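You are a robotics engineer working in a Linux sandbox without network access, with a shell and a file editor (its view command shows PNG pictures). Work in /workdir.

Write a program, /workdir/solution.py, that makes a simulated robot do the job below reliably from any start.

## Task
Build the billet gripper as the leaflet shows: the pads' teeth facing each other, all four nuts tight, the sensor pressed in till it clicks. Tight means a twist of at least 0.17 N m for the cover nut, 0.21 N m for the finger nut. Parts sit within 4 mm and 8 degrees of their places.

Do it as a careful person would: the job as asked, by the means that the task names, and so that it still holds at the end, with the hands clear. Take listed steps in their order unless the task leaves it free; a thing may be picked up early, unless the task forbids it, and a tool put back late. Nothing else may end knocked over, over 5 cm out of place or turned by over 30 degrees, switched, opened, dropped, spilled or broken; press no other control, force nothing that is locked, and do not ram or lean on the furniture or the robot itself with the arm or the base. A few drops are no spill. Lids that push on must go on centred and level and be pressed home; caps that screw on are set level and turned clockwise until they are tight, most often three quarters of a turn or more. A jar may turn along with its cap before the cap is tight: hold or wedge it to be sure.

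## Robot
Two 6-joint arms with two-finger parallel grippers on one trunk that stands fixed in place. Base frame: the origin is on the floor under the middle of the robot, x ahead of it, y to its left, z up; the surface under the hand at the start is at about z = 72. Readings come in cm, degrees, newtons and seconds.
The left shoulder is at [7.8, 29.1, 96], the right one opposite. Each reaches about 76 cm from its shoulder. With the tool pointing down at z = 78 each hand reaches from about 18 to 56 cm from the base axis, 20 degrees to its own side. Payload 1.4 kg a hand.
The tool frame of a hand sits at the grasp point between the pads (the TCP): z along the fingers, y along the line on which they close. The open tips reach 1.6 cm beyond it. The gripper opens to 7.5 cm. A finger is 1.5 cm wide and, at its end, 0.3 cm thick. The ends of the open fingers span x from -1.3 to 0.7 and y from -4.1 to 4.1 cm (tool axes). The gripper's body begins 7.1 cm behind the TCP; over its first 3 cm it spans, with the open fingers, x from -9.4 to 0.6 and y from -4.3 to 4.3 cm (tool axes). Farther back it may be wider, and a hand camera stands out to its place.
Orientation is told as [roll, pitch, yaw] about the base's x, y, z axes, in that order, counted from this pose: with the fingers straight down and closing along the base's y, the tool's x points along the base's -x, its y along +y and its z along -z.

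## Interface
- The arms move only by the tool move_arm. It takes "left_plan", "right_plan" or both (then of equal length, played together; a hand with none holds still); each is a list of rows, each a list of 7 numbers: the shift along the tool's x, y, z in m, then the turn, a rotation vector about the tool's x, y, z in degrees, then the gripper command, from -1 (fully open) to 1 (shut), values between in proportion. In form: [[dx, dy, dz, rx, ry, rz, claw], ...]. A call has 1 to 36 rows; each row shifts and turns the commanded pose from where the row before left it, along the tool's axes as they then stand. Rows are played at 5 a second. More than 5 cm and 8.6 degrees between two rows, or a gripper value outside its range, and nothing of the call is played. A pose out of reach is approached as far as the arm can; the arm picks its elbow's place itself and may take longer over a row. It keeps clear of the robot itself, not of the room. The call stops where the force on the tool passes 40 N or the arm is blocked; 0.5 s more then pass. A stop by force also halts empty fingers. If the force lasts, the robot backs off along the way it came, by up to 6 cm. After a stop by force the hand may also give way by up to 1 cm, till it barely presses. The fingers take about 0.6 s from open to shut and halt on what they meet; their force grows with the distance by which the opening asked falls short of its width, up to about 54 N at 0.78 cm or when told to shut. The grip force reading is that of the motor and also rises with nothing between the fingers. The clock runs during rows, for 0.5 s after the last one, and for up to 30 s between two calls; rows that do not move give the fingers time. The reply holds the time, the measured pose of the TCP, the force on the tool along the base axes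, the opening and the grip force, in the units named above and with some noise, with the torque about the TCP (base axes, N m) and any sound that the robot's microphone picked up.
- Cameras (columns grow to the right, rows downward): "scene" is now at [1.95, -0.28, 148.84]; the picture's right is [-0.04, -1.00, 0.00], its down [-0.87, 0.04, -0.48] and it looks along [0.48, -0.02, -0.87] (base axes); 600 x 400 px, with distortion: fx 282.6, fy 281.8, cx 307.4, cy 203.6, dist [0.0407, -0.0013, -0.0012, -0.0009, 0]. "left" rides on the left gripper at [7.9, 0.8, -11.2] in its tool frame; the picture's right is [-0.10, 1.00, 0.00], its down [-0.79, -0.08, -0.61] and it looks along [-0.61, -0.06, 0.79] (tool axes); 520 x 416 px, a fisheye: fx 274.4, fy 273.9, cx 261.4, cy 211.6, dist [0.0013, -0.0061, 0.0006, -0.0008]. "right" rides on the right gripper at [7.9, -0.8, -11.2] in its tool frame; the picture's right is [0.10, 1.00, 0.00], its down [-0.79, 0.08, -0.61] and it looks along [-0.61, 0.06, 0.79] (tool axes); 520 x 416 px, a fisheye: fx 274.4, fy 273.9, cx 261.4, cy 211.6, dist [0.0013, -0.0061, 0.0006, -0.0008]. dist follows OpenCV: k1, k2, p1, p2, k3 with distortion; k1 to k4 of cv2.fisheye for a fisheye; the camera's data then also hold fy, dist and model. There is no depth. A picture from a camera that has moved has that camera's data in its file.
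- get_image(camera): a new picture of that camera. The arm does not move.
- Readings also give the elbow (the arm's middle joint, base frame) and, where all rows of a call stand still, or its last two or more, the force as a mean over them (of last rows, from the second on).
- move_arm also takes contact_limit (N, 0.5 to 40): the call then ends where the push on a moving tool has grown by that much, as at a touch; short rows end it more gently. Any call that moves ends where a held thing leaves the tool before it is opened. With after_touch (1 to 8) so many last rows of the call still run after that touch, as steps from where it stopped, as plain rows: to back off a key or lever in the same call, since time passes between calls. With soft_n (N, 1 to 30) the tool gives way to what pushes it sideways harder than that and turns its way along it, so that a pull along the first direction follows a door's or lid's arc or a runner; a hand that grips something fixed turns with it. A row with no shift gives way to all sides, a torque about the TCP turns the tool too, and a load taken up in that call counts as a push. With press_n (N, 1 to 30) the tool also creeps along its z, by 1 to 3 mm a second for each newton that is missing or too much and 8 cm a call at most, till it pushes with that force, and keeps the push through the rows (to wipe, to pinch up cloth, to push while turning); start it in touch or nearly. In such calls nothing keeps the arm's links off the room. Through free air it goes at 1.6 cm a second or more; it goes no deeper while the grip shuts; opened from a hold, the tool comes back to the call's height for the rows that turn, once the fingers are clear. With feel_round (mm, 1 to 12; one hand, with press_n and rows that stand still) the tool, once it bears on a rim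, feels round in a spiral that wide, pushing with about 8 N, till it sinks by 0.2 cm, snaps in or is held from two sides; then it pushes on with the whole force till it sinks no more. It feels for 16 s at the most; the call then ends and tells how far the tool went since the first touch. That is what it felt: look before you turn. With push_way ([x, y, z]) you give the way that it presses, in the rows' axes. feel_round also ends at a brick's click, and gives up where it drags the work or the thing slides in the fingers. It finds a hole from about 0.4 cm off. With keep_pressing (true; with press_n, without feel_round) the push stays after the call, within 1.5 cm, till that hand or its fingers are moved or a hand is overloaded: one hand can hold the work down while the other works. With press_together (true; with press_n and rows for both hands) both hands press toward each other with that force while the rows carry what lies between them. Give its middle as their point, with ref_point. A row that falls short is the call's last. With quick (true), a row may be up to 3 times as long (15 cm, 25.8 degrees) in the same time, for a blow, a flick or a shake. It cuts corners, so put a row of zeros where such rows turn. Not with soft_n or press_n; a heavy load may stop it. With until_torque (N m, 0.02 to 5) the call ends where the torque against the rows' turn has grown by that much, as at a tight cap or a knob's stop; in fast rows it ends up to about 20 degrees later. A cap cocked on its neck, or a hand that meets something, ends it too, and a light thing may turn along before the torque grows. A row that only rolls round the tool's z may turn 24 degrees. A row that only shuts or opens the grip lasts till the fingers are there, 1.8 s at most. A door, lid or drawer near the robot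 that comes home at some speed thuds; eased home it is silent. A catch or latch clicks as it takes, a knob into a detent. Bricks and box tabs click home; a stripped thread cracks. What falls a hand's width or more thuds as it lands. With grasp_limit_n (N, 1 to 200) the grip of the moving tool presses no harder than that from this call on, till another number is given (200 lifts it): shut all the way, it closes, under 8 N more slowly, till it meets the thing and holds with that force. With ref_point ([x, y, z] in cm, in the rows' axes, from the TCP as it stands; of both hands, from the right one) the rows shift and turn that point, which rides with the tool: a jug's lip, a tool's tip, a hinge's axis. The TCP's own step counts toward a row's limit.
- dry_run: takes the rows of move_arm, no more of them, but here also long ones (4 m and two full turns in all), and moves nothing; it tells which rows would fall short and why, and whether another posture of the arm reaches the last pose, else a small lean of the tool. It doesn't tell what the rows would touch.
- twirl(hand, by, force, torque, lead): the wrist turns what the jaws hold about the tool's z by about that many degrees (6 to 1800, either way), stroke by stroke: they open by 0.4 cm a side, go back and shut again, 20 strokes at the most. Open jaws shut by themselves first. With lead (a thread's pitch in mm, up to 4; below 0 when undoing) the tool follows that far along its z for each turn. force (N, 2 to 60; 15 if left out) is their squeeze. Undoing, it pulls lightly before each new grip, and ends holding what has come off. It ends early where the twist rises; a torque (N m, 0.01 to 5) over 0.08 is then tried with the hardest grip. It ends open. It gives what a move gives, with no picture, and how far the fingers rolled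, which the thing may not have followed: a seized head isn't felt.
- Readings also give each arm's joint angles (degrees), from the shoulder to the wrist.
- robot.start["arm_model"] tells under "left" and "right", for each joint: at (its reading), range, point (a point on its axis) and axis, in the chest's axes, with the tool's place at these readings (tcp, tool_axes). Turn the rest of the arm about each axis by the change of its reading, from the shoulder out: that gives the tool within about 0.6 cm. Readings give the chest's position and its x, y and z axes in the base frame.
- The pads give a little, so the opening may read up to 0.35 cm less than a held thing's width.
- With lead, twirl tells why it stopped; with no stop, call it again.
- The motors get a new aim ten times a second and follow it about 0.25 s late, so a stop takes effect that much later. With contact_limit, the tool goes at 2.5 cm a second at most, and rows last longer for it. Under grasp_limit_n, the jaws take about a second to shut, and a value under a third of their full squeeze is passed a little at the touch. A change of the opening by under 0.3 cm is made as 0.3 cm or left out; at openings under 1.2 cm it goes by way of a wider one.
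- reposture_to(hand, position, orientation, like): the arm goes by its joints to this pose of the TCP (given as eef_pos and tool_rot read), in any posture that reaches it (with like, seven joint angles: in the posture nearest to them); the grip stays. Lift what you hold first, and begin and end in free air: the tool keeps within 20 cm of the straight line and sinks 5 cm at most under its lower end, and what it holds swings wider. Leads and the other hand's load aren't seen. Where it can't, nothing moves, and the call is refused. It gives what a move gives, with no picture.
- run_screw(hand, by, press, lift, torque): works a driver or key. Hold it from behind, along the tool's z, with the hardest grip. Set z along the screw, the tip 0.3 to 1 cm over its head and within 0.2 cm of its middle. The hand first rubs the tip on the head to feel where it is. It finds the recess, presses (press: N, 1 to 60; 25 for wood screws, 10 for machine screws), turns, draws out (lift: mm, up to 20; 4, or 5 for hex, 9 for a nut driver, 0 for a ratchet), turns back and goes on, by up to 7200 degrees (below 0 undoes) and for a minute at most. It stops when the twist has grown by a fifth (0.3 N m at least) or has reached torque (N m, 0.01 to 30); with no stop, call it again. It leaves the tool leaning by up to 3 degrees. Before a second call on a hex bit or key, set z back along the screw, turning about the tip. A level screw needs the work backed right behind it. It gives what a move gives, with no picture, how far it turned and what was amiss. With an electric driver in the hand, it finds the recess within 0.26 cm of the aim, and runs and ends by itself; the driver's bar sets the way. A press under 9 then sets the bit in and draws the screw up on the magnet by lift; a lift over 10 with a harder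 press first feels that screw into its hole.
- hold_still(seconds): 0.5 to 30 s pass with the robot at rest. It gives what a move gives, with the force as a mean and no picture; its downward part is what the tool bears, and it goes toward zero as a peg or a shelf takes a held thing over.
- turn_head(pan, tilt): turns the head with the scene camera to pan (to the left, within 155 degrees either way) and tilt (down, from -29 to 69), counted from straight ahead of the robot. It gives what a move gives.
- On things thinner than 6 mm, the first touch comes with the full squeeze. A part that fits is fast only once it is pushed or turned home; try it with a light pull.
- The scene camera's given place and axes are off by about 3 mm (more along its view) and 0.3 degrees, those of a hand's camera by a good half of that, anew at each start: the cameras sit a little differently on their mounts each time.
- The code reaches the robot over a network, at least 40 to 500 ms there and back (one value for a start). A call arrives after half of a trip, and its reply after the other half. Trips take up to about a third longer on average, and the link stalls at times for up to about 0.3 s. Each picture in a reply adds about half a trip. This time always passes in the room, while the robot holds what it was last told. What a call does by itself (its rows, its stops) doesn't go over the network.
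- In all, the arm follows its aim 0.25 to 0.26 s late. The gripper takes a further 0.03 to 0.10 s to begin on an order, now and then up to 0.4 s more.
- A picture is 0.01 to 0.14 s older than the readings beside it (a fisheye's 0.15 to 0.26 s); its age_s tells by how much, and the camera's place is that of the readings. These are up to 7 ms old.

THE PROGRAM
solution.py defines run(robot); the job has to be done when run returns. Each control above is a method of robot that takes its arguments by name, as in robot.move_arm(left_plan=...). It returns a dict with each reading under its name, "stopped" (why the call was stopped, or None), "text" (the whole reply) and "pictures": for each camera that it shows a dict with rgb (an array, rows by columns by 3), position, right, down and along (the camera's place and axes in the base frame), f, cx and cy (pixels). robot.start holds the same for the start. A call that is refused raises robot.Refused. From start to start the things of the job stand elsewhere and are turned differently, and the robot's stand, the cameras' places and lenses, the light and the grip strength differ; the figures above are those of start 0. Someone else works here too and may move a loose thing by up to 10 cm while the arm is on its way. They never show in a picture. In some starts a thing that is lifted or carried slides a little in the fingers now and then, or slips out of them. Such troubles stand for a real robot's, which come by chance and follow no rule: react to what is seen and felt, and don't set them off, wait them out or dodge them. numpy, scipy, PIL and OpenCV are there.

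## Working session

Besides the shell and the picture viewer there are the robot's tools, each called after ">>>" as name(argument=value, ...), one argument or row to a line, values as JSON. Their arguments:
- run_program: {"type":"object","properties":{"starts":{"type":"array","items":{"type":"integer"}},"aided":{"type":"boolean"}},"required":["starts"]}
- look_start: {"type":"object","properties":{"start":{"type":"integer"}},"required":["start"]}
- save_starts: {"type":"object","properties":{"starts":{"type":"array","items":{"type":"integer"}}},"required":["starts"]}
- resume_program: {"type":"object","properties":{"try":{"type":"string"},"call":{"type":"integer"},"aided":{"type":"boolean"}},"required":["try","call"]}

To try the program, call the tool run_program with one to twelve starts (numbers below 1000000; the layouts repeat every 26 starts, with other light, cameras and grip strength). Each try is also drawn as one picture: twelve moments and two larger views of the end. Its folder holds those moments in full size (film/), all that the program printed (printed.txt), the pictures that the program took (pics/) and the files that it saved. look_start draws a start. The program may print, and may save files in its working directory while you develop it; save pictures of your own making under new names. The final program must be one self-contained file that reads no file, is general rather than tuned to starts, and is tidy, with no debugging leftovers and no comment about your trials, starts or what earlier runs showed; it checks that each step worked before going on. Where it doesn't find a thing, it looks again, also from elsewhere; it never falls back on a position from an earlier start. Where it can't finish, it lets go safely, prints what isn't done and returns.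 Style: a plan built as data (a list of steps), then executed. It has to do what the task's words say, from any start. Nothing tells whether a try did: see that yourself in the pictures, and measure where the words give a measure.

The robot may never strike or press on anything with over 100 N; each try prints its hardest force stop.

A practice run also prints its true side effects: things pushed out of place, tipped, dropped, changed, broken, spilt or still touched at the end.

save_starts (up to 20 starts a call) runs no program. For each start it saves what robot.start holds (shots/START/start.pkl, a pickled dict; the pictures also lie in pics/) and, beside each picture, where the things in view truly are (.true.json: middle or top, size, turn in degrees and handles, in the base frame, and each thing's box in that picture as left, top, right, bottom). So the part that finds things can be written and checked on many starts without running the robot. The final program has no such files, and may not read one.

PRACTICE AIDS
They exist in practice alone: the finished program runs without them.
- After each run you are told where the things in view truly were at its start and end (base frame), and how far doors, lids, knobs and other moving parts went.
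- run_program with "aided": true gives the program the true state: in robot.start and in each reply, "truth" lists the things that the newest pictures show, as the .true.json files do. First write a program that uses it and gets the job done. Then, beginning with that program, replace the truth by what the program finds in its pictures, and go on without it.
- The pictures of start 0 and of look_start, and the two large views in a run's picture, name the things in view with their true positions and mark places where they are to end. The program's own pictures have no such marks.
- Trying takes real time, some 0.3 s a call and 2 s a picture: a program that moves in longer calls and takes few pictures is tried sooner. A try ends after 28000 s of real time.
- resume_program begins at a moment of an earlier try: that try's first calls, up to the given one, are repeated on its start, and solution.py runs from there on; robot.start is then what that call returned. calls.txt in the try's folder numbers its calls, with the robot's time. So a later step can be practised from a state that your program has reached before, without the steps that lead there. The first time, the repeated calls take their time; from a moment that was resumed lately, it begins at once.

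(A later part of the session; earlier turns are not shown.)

```bash
cd /workdir && wc -l src/*.py && cat src/0*.py src/1_geo.py src/2_shapes.py 2>/dev/null
```

```text
   182 src/1_geo.py
   267 src/2_shapes.py
   299 src/3_pictures.py
   338 src/4_state.py
   149 src/5_plan.py
   283 src/6_look.py
   404 src/7_fit.py
   210 src/8_nuts.py
    50 src/9_steps.py
  2182 total
"""Builds the billet gripper as the leaflet shows.

The head camera finds the housing and the loose parts, the hand cameras measure them closely, and a
Kalman filter learns the errors of the arms from those pictures. Lengths are in cm, joint angles in
degrees, poses are 4x4 matrices in the base frame.
"""
from collections import namedtuple
from itertools import product

import cv2
import numpy as np
from scipy.spatial import ConvexHull
from scipy.spatial.transform import Rotation

TABLE = 72.0
UP = np.array([0.0, 0.0, 1.0])
RAD = np.pi / 180


def trace(*what):
    pass


class Trouble(Exception):
    """A step did not work out."""


# ---------------------------------------------------------------- rigid motions

def pose(place=(0, 0, 0), axes=np.eye(3)):
    T = np.eye(4)
    T[:3, :3], T[:3, 3] = axes, place
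    return T


def shift(x=0.0, y=0.0, z=0.0):
    return pose((x, y, z))


def twist(v):
    """The pose that shifts by v[:3] and turns by the rotation vector v[3:]."""
    return pose(v[:3], cv2.Rodrigues(np.array(v[3:], float))[0])


def untwist(T):
    return np.r_[T[:3, 3], Rotation.from_matrix(T[:3, :3]).as_rotvec()]


def turn(axis, degrees):
    c, s = np.cos(degrees * RAD), np.sin(degrees * RAD)
    i, j = {'x': (1, 2), 'y': (2, 0), 'z': (0, 1)}[axis]
    T = np.zeros((*np.shape(c), 4, 4)) + np.eye(4)
    T[..., i, i], T[..., i, j], T[..., j, i], T[..., j, j] = c, -s, s, c
    return T


def inverse(T):
    return pose(-T[:3, :3].T @ T[:3, 3], T[:3, :3].T)


def apply(T, points):
    return np.asarray(points, float) @ T[:3, :3].T + T[:3, 3]


def adjoint(T):
    A = np.zeros((6, 6))
    A[:3, :3] = A[3:, 3:] = T[:3, :3]
    A[:3, 3:] = np.cross(T[:3, 3], T[:3, :3].T).T
    return A


def gap(A, B):
    """Distance and angle in degrees between two poses."""
    v = untwist(inverse(A) @ B)
    return np.linalg.norm(v[:3]), np.linalg.norm(v[3:]) / RAD


def spread(*sigmas):
    """Covariance of a pose from three lengths and three angles in degrees."""
    return np.diag((np.array(sigmas, float) * [1, 1, 1, RAD, RAD, RAD]) ** 2)


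def ramp(x, low, high):
    return np.clip((x - low) / (high - low), 0, 1)


# ---------------------------------------------------------------- kinematics

SIDES = {'left': 1.0, 'right': -1.0}
DOWN = turn('y', 180)
LOWEST = np.array([-148.0, -88, 17, -88, 2, -118])
HIGHEST = np.array([173.0, 118, 175, 88, 178, 118])
UPPER, FORE, CROOK, WRIST = 26.4, np.hypot(24.5, 6.0), np.arctan2(6.0, 24.5), 7.404
TOOL = np.array([4.4, 0.0, 16.635])
STIFFNESS = np.array([80.0, 80, 80, 10, 10, 10]) * RAD
FRICTION = np.array([0.26, 0.11, 0.46, 0.4, 0.38, 0.38])
GEAR_LOSS = np.array([0, 0.1, 0, 0, 0, 0])


def shoulder(side):
    return np.array([6.01, 30 * side, 96.01])


def frames(side, q):
    """The frame after each joint, for one or many sets of joint angles."""
    q = np.moveaxis(q, -1, 0)
    base = pose(shoulder(side)) @ turn('z', -side * q[0])
    upper = base @ shift(2) @ turn('y', q[1])
    fore = upper @ shift(z=UPPER) @ turn('y', q[2])
    link = fore @ shift(-6, 0, 24.5) @ turn('y', q[3] - 180)
    wrist = link @ shift(z=-WRIST) @ turn('x', side * (q[4] - 90))
    return base, upper, fore, link, wrist, wrist @ turn('z', side * q[5])


def forward(side, q):
    return frames(side, q)[-1] @ DOWN @ pose(TOOL)


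def chain(side, q):
    """The tool's pose, and a point on and the direction of each joint's axis."""
    all_frames = np.array(frames(side, q))
    signs = np.array([-side, 1, 1, 1, side, side])[:, None]
    return all_frames[-1] @ DOWN @ pose(TOOL), all_frames[:, :3, 3], signs * all_frames[range(6), :3, [2, 1, 1, 1, 0, 2]]


def jacobian(side, q, point):
    """Shift of a point that rides with the tool, and the tool's turn, for one degree of each joint."""
    _, points, axes = chain(side, q)
    return np.vstack([np.cross(axes, point - points).T, axes.T]) * RAD


def joints(side, T):
    """Joint angles for one or many tool poses; NaN where the arm is too short."""
    R = T[..., :3, :3]
    x, y, z = np.moveaxis(T[..., :3, 3] - R @ TOOL - shoulder(side), -1, 0)
    pan = np.arctan2(y, x)
    c, s = np.cos(pan)[..., None], np.sin(pan)[..., None]
    out, across = c * R[..., 0, :] + s * R[..., 1, :], c * R[..., 1, :] - s * R[..., 0, :]
    pitch = np.arctan2(-out[..., 2], -R[..., 2, 2])
    r, z = np.hypot(x, y) - 2 + WRIST * np.sin(pitch), z + WRIST * np.cos(pitch)
    k = (r * r + z * z - UPPER ** 2 - FORE ** 2) / (2 * UPPER * FORE)
    bend = np.arccos(np.where(np.abs(k) <= 1, k, np.nan))
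    lift = np.arctan2(r, z) - np.arctan2(FORE * np.sin(bend), UPPER + FORE * np.cos(bend))
    lean, roll = np.arcsin(np.clip(across[..., 2], -1, 1)), np.arctan2(-across[..., 0], across[..., 1])
    return np.stack([-side * pan, lift, bend + CROOK, pitch + np.pi - lift - bend - CROOK,
                     np.pi / 2 + side * lean, side * roll], -1) / RAD


def room(q):
    """Degrees left to the nearest joint limit; negative when out of reach."""
    return np.nan_to_num(np.minimum(q - LOWEST, HIGHEST - q).min(-1), nan=-90.0)


HULL = np.array([(x, k * y, z) for k in (1, -1) for x, y, z in (
    (0.7, 4.1, 1.6), (-0.5, 4.1, 1.6), (-4, 4.7, -1.5), (0.7, 4.7, -2), (0.7, 6.2, -5.5), (-4, 6.2, -5.5), (-9, 6.2, -6.3),
    (0.7, 2.4, -9.5), (-9.4, 2.4, -9.5), (-4.4, 3.6, -15), (-8, 0, -15), (-0.8, 0, -15), (4, 1, -11.5),
    (8.8, 1.5, -10.3), (10, 1.5, -12.1), (8.4, 1.5, -13.6))])


def from_body(tools):
    """The distance of a hand from the robot's shelf and shoulders, for one or many tool poses."""
    x, y, z = np.moveaxis(tools[..., :3, :3] @ HULL.T + tools[..., :3, 3:], -2, 0)
    shelf = np.array([x - 14.9, np.abs(y) - 42.8, np.abs(z - 82.1) - 3])
    column = np.array([np.hypot(x - 6.2, np.abs(y) - 30) - 4.4, np.abs(z - 89.6) - 9.7])
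    return np.min([np.linalg.norm(np.maximum(d, 0), axis=0) + np.minimum(d.max(0), 0) for d in (shelf, column)], (0, -1))


def gravity_load(side, q):
    """Rough torque of the arm's own weight on each joint, in N m."""
    tool, points, axes = chain(side, q)
    masses = ((1, (points[1] + points[2]) / 2, 1.3), (2, (points[2] + points[3]) / 2, 1.0),
              (3, (points[3] + points[4]) / 2, 0.45), (4, points[4], 0.4), (5, points[4] + 7 * tool[:3, 2], 0.75))
    load = np.zeros(6)
    for last, centre, mass in masses:
        load[:last + 1] += (axes * np.cross(centre - points, -UP)).sum(1)[:last + 1] * mass * 0.0981
    return load


def aim(place, heading, tilt):
    """Tool pose whose fingers lean from straight down towards the heading."""
    return pose(place) @ turn('z', heading) @ turn('y', -tilt) @ DOWN


# ---------------------------------------------------------------- shapes

Solid = namedtuple('Solid', 'corners planes colour marks')


def circle(x, y, r, z, n=12):
    a = np.arange(n) * 2 * np.pi / n
    return np.c_[x + r * np.cos(a), y + r * np.sin(a), np.full(n, z)]


def square(x0, x1, y0, y1, z):
    return np.array([(x0, y0, z), (x1, y0, z), (x1, y1, z), (x0, y1, z)], float)


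class Shape:
    """A thing as coloured convex solids, with sample points on the edges that a camera can see."""

    def __init__(self, step=0.15):
        self.step, self.solids, self.cones = step, [], []
        self.points, self.tangents, self.faces = np.zeros((0, 3)), np.zeros((0, 3)), np.zeros((0, 6))

    def add_edge(self, points, tangents, faces=np.zeros(6)):
        self.points = np.vstack([self.points, points])
        self.tangents = np.vstack([self.tangents, np.broadcast_to(tangents, points.shape)])
        self.faces = np.vstack([self.faces, np.tile(faces, (len(points), 1))])

    def line(self, a, b, faces=np.zeros(6)):
        """With the normals of its two faces, the line counts only where it is on the outline."""
        length = np.linalg.norm(b - a)
        n = max(1, round(length / self.step))
        self.add_edge(a + np.outer(np.arange(1, n + 1) / (n + 1), b - a), (b - a) / length, faces)

    def loop(self, corners, outline=0):
        for i, side in enumerate([(-1, 0), (0, -1), (1, 0), (0, 1)]):
            self.line(corners[i], corners[i - 1], [*side, 0, 0, 0, outline])

    def ring(self, x, y, r, z):
        n = max(12, round(2 * np.pi * r / self.step))
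        self.add_edge(circle(x, y, r, z, n), np.cross(UP, circle(0, 0, 1, 0, n)))

    def solid(self, colour, *corners):
        corners = np.vstack(corners)
        self.solids.append(Solid(corners, np.unique(ConvexHull(corners).equations.round(5), axis=0), colour, []))

    def box(self, colour, x0, x1, y0, y1, z0, z1):
        foot, top = square(x0, x1, y0, y1, z0), square(x0, x1, y0, y1, z1)
        self.solid(colour, foot, top)
        self.loop(foot)
        self.loop(top)
        for a, b in zip(foot, top):
            self.line(a, b)

    def rod(self, colour, r, z0, z1, x=0.0, y=0.0, taper=0.0, rims='top foot'):
        self.solid(colour, circle(x, y, r, z0), circle(x, y, r - taper, z1))
        n = max(1, round((z1 - z0) / self.step))
        self.cones.append((x, y, r, taper / (z1 - z0), z0, (np.arange(n) + 0.5) / n * (z1 - z0)))
        if 'top' in rims:
            self.ring(x, y, r - taper, z1)
        if 'foot' in rims:
            self.ring(x, y, r, z0)

    def hole(self, x, y, r, z):
        self.ring(x, y, r, z)
        self.solids[-1].marks.append((circle(x, y, r, z), None))

    def window(self, corners, colour=None):
        self.loop(corners)
        self.solids[-1].marks.append((corners, colour))

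    def corners(self):
        return np.vstack([solid.corners for solid in self.solids])

    def edges(self, eye):
        """Points and directions of the fixed edges and of the round parts' outlines."""
        points, tangents = [self.points], [self.tangents]
        for x, y, r, slope, z0, z in self.cones:
            towards = np.arctan2(eye[1] - y, eye[0] - x)
            half = np.arccos(np.clip((r - slope * (eye[2] - z0)) / np.hypot(eye[0] - x, eye[1] - y), -1, 1))
            for a in (towards - half, towards + half):
                c, s = np.cos(a), np.sin(a)
                points.append(np.c_[x + (r - slope * z) * c, y + (r - slope * z) * s, z0 + z])
                tangents.append(np.tile(np.array([-slope * c, -slope * s, 1]) / np.hypot(1, slope), (len(z), 1)))
        return np.vstack(points), np.vstack(tangents)

    def hides(self, points, eye, grow=-0.015):
        """Which points the solids cover, seen from the eye."""
        hidden = np.zeros(len(points), bool)
        for solid in self.solids:
            normals = solid.planes[:, :3].T
            rate = (eye - points) @ normals
            t = (grow - solid.planes[:, 3] - points @ normals) / np.where(np.abs(rate) < 1e-9, 1e-9, rate)
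            hidden |= np.where(rate < 0, t, 0).max(1) < np.where(rate >= 0, t, 1).min(1)
        return hidden


def housing_shape():
    """x points to the back, y to the left; the label and the sensor's bracket are at the front."""
    s = Shape(0.3)
    foot, top = square(-5.5, 5.5, -12, 12, 0), square(-5.5, 5.5, -12, 12, 0.58)
    s.solid('teal', foot, top)
    s.loop(foot, -1)
    s.loop(top, 1)
    s.solid('metal', circle(0, 0, 4.1, 0.58), circle(0, 0, 4.1, 1.92))
    s.box('metal', -2.81, 2.81, -10, 10, 1.92, 6.46)
    s.window(square(-1.3, 1.3, -6.55, 6.55, 6.46), 'dark')
    s.loop(np.array([(-2.83, 2.99, 2.72), (-2.83, 9.05, 2.72), (-2.83, 9.05, 4.45), (-2.83, 2.99, 4.45)]))
    s.box('metal', -5.19, -2.81, -9.41, -7.02, 3.92, 5.84)
    s.hole(-4.09, -8.22, 0.63, 5.84)
    for y in (8.62, -8.62):
        s.rod('metal', 0.25, 6.46, 8.55, y=y, rims='top')
    return s


def block_shape():
    s = Shape(0.2)
    s.box('white', -1.8, 1.8, -2.2, 2.2, 0, 2.15)
    s.hole(0, 0, 0.66, 2.15)
    return s


def piston_shape():
    s = Shape()
    s.rod('yellow', 1.22, 0, 1.5)
    s.rod('yellow', 1.22, 1.5, 3.5, taper=0.67, rims='')
    s.rod('yellow', 0.55, 3.5, 6.62, rims='')
    s.rod('yellow', 0.55, 6.62, 6.8, taper=0.1, rims='top')
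    return s


def slider_shape():
    s = Shape()
    s.box('grey', -2.45, 2.45, -1.25, 1.25, 0, 1.85)
    s.box('grey', -1.37, 1.37, -1.05, 1.05, 1.85, 3.05)
    s.box('grey', -0.77, 0.77, -0.77, 0.77, 3.05, 4.35)
    s.rod('grey', 0.36, 4.35, 5.6, rims='top')
    return s


def cover_shape():
    s = Shape(0.25)
    s.box('grey', -10, 10, -2.8, 2.8, 0, 1)
    s.hole(0, 0, 0.69, 1)
    for side in (1, -1):
        s.hole(side * 8.61, 0, 0.36, 1)
        s.window(square(side * 3.95 - 1.66, side * 3.95 + 1.66, -1.19, 1.19, 1))
    return s


def finger_shape():
    s = Shape(0.2)
    s.box('blue', -1.39, 1.39, 2.41, 5.55, 0, 1.5)
    s.window(square(-0.86, 0.86, 3.1, 4.82, 1.5))
    s.box('blue', -1.08, 1.08, -1.72, 2.41, 0, 1.45)
    s.box('blue', -1.08, 1.08, -5.55, -1.72, 0, 0.55)
    for y in (-2.74, -4.65):
        s.rod('grey', 0.23, 0.55, 1.7, y=y, rims='top')
    return s


def pad_shape():
    """The teeth face along x."""
    s = Shape()
    s.box('orange', -1.5, 1.18, -1.7, 1.7, 0, 1.6)
    for y in (0.955, -0.955):
        s.hole(-0.41, y, 0.28, 1.6)
    s.solid('dark', square(1.18, 1.5, -1.7, 1.7, 0), square(1.18, 1.5, -1.7, 1.7, 1.55))
    return s


def nut_shape(colour, r, height, bore):
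    s = Shape()
    s.rod(colour, r, 0.38, height)
    s.hole(0, 0, bore, height)
    s.solid(colour, circle(0, 0, 0.6 * r, 0), circle(0, 0, 0.6 * r, 0.38))
    return s


def sensor_shape():
    """z runs from the end that goes into the bracket to the metal tip."""
    s = Shape(0.12)
    s.rod('green', 0.6, 0, 1.76)
    s.rod('grey', 0.85, 1.76, 2.14)
    s.rod('green', 0.71, 2.14, 4.36)
    s.rod('grey', 0.47, 4.36, 5.1)
    return s


FINGER_OUTLINE = np.array([(0.7, -6.3, 2.45), (0.7, -5.5, 2.45), (0.7, -3, 1.3), (0.7, -1, 0.7), (0.7, 1.1, 0.35),
                           (0.45, 1.6, 0.3), (-0.5, 1.6, 0.3), (-1.3, 0.9, 0.35), (-3.4, -1, 0.7),
                           (-5.6, -3, 1.3), (-8.4, -5.5, 2.45), (-9, -6.3, 2.45)])


def gripper_shape(opening):
    s = Shape()
    for side in (1, -1):
        for outline in (FINGER_OUTLINE[2:-2], FINGER_OUTLINE[[0, 1, 2, -3, -2, -1]]):
            s.solid('dark', [(x, side * (opening / 2 + k * thick), z) for x, z, thick in outline for k in (0, 1)])
    s.solid('dark', square(-9.4, 0.7, -5.2, 5.2, -20), square(-9.4, 0.7, -5.2, 5.2, -6.3))
    return s


def fingertips_shape():
    """The outline of the wide open fingers as the hand's own camera sees it."""
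    s = Shape(0.08)
    outline = np.array([(-5.6, 4.19, -3), (-3.4, 3.96, -1), (-1.3, 3.79, 0.9), (-0.45, 3.78, 1.6), (0.49, 3.78, 1.6),
                        (0.53, 4.03, 1.6), (0.7, 4.055, 1), (0.7, 4.37, -1), (0.7, 5.14, -3)])
    for line in (outline, outline * [1, -1, 1]):
        for a, b in zip(line, line[1:]):
            s.line(a, b)
    return s


def resting(shape, attitude):
    """The pose, over the origin, in which a shape with this attitude lies on z = 0."""
    corners = apply(attitude, shape.corners())
    return pose(np.r_[-(corners.min(0) + corners.max(0))[:2] / 2, -corners[:, 2].min()]) @ attitude


# A grip closes through a point of the thing, along its y turned by `across`. A skewed grip lets the thing
# swing round as the jaws shut. `short` is how far over its seat it has to be let go; None: not for seating.
Grip = namedtuple('Grip', 'point across width cost skew short', defaults=(0, 0, 0))
ROUND = tuple(range(0, 360, 15))


class Kind:
    """A sort of thing: how it looks, the turns that leave it the same, how it can lie and be held."""

    def __init__(self, name, shape, count=1, spins=(0,), weight=0.0, attitudes=(np.eye(4),), grips=(), nose=(0, 0, 0), lean=0.2):
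        self.name, self.shape, self.count, self.spins, self.grips = name, shape, count, spins, grips
        self.colour, self.nose, self.weight, self.lean = shape.solids[0].colour, nose, weight, lean
        self.rests = [resting(shape, attitude) for attitude in attitudes]
        corners = shape.corners()
        self.middle = (corners.min(0) + corners.max(0)) / 2
        self.size = np.ptp(corners, axis=0)

    def period(self, rest):
        """The turn about the vertical after which the thing looks the same again; 0 if it always does."""
        if abs(rest[2, 2]) < 0.99:
            return 360
        return 0 if self.spins == ROUND else 360 // len(self.spins)


FINGERTIPS = fingertips_shape()
HOUSING = Kind('housing', housing_shape())
BLOCK = Kind('block', block_shape(), spins=(0, 180))
PISTON = Kind('piston', piston_shape(), 1, ROUND, 1.4, grips=[Grip((0, 0, 5.4), 0, 1.1)])
SLIDER = Kind('slider', slider_shape(), 2, (0, 180), 2.5, grips=[
    Grip((0, 0, 3.05), 0, 2.1), Grip((0, 0, 3.05), 90, 2.74),
    *(Grip((0, 0, 5.2), across, 0.72, 2, short=None) for across in range(0, 180, 15))])
COVER = Kind('cover', cover_shape(), 1, (0, 180), 2.6, grips=[
    *(Grip((x, 0, 0.9), 0, 5.6, abs(x) / 2) for x in (0, -2, 2, -4, 4)), Grip((0, 0, 1.2), 90, 4.58, 6, short=0.6),
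    *(Grip((x, 0, 0.9), 0, 5.6, 4 + abs(x) / 2, short=None) for x in (-6, 6))])
COVER_NUT = Kind('cover nut', nut_shape('dark', 1.2, 1.4, 0.33), 2, ROUND, 0.2, grips=[Grip((0, 0, 1.05), 0, 2.4)])
FINGER = Kind('finger', finger_shape(), 2, weight=0.6, nose=(0, 3.96, 0), lean=5, grips=[
    Grip((0, 3.96, 0.95), 90, 2.78), Grip((0, 0.2, 0.95), 90, 2.16, short=None),
    *(Grip((0, 0.2, 0.95), 90, 2.16, 2 + abs(skew) / 20, skew, None) for skew in (-40, -20, 20, 40)),
    *(Grip((0, -2.74, 1.45), across, 0.46, 6, short=None) for across in (-30, 0, 30))])
FINGER_NUT = Kind('finger nut', nut_shape('yellow', 1.6, 1.5, 0.42), 2, ROUND, 0.3, grips=[Grip((0, 0, 1.05), 0, 3.2)])
PAD = Kind('pad', pad_shape(), 2, weight=0.3, nose=(-0.41, 0, 0), grips=[
    Grip((0, 0, 1.0), 90, 3.0), Grip((-0.2, 0, 1.0), 0, 3.4, 0.3),
    *(Grip((0, 0, 1.0), across, width, 2 + abs(skew) / 20, skew, None)
      for across, width in ((90, 3.0), (0, 3.4)) for skew in (-30, -15, 15, 30))])
SENSOR = Kind('sensor', sensor_shape(), 1, ROUND, 0.15, attitudes=[turn('y', 94)], lean=3, grips=[
    Grip((0, 0, 3.3), 0, 1.42), *(Grip((0, 0, 3.3), 0, 1.42, 2 + abs(skew) / 20, skew, None) for skew in (-45, -25, 25, 45))])
PARTS = (PISTON, SLIDER, COVER, COVER_NUT, FINGER, FINGER_NUT, PAD, SENSOR)
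```

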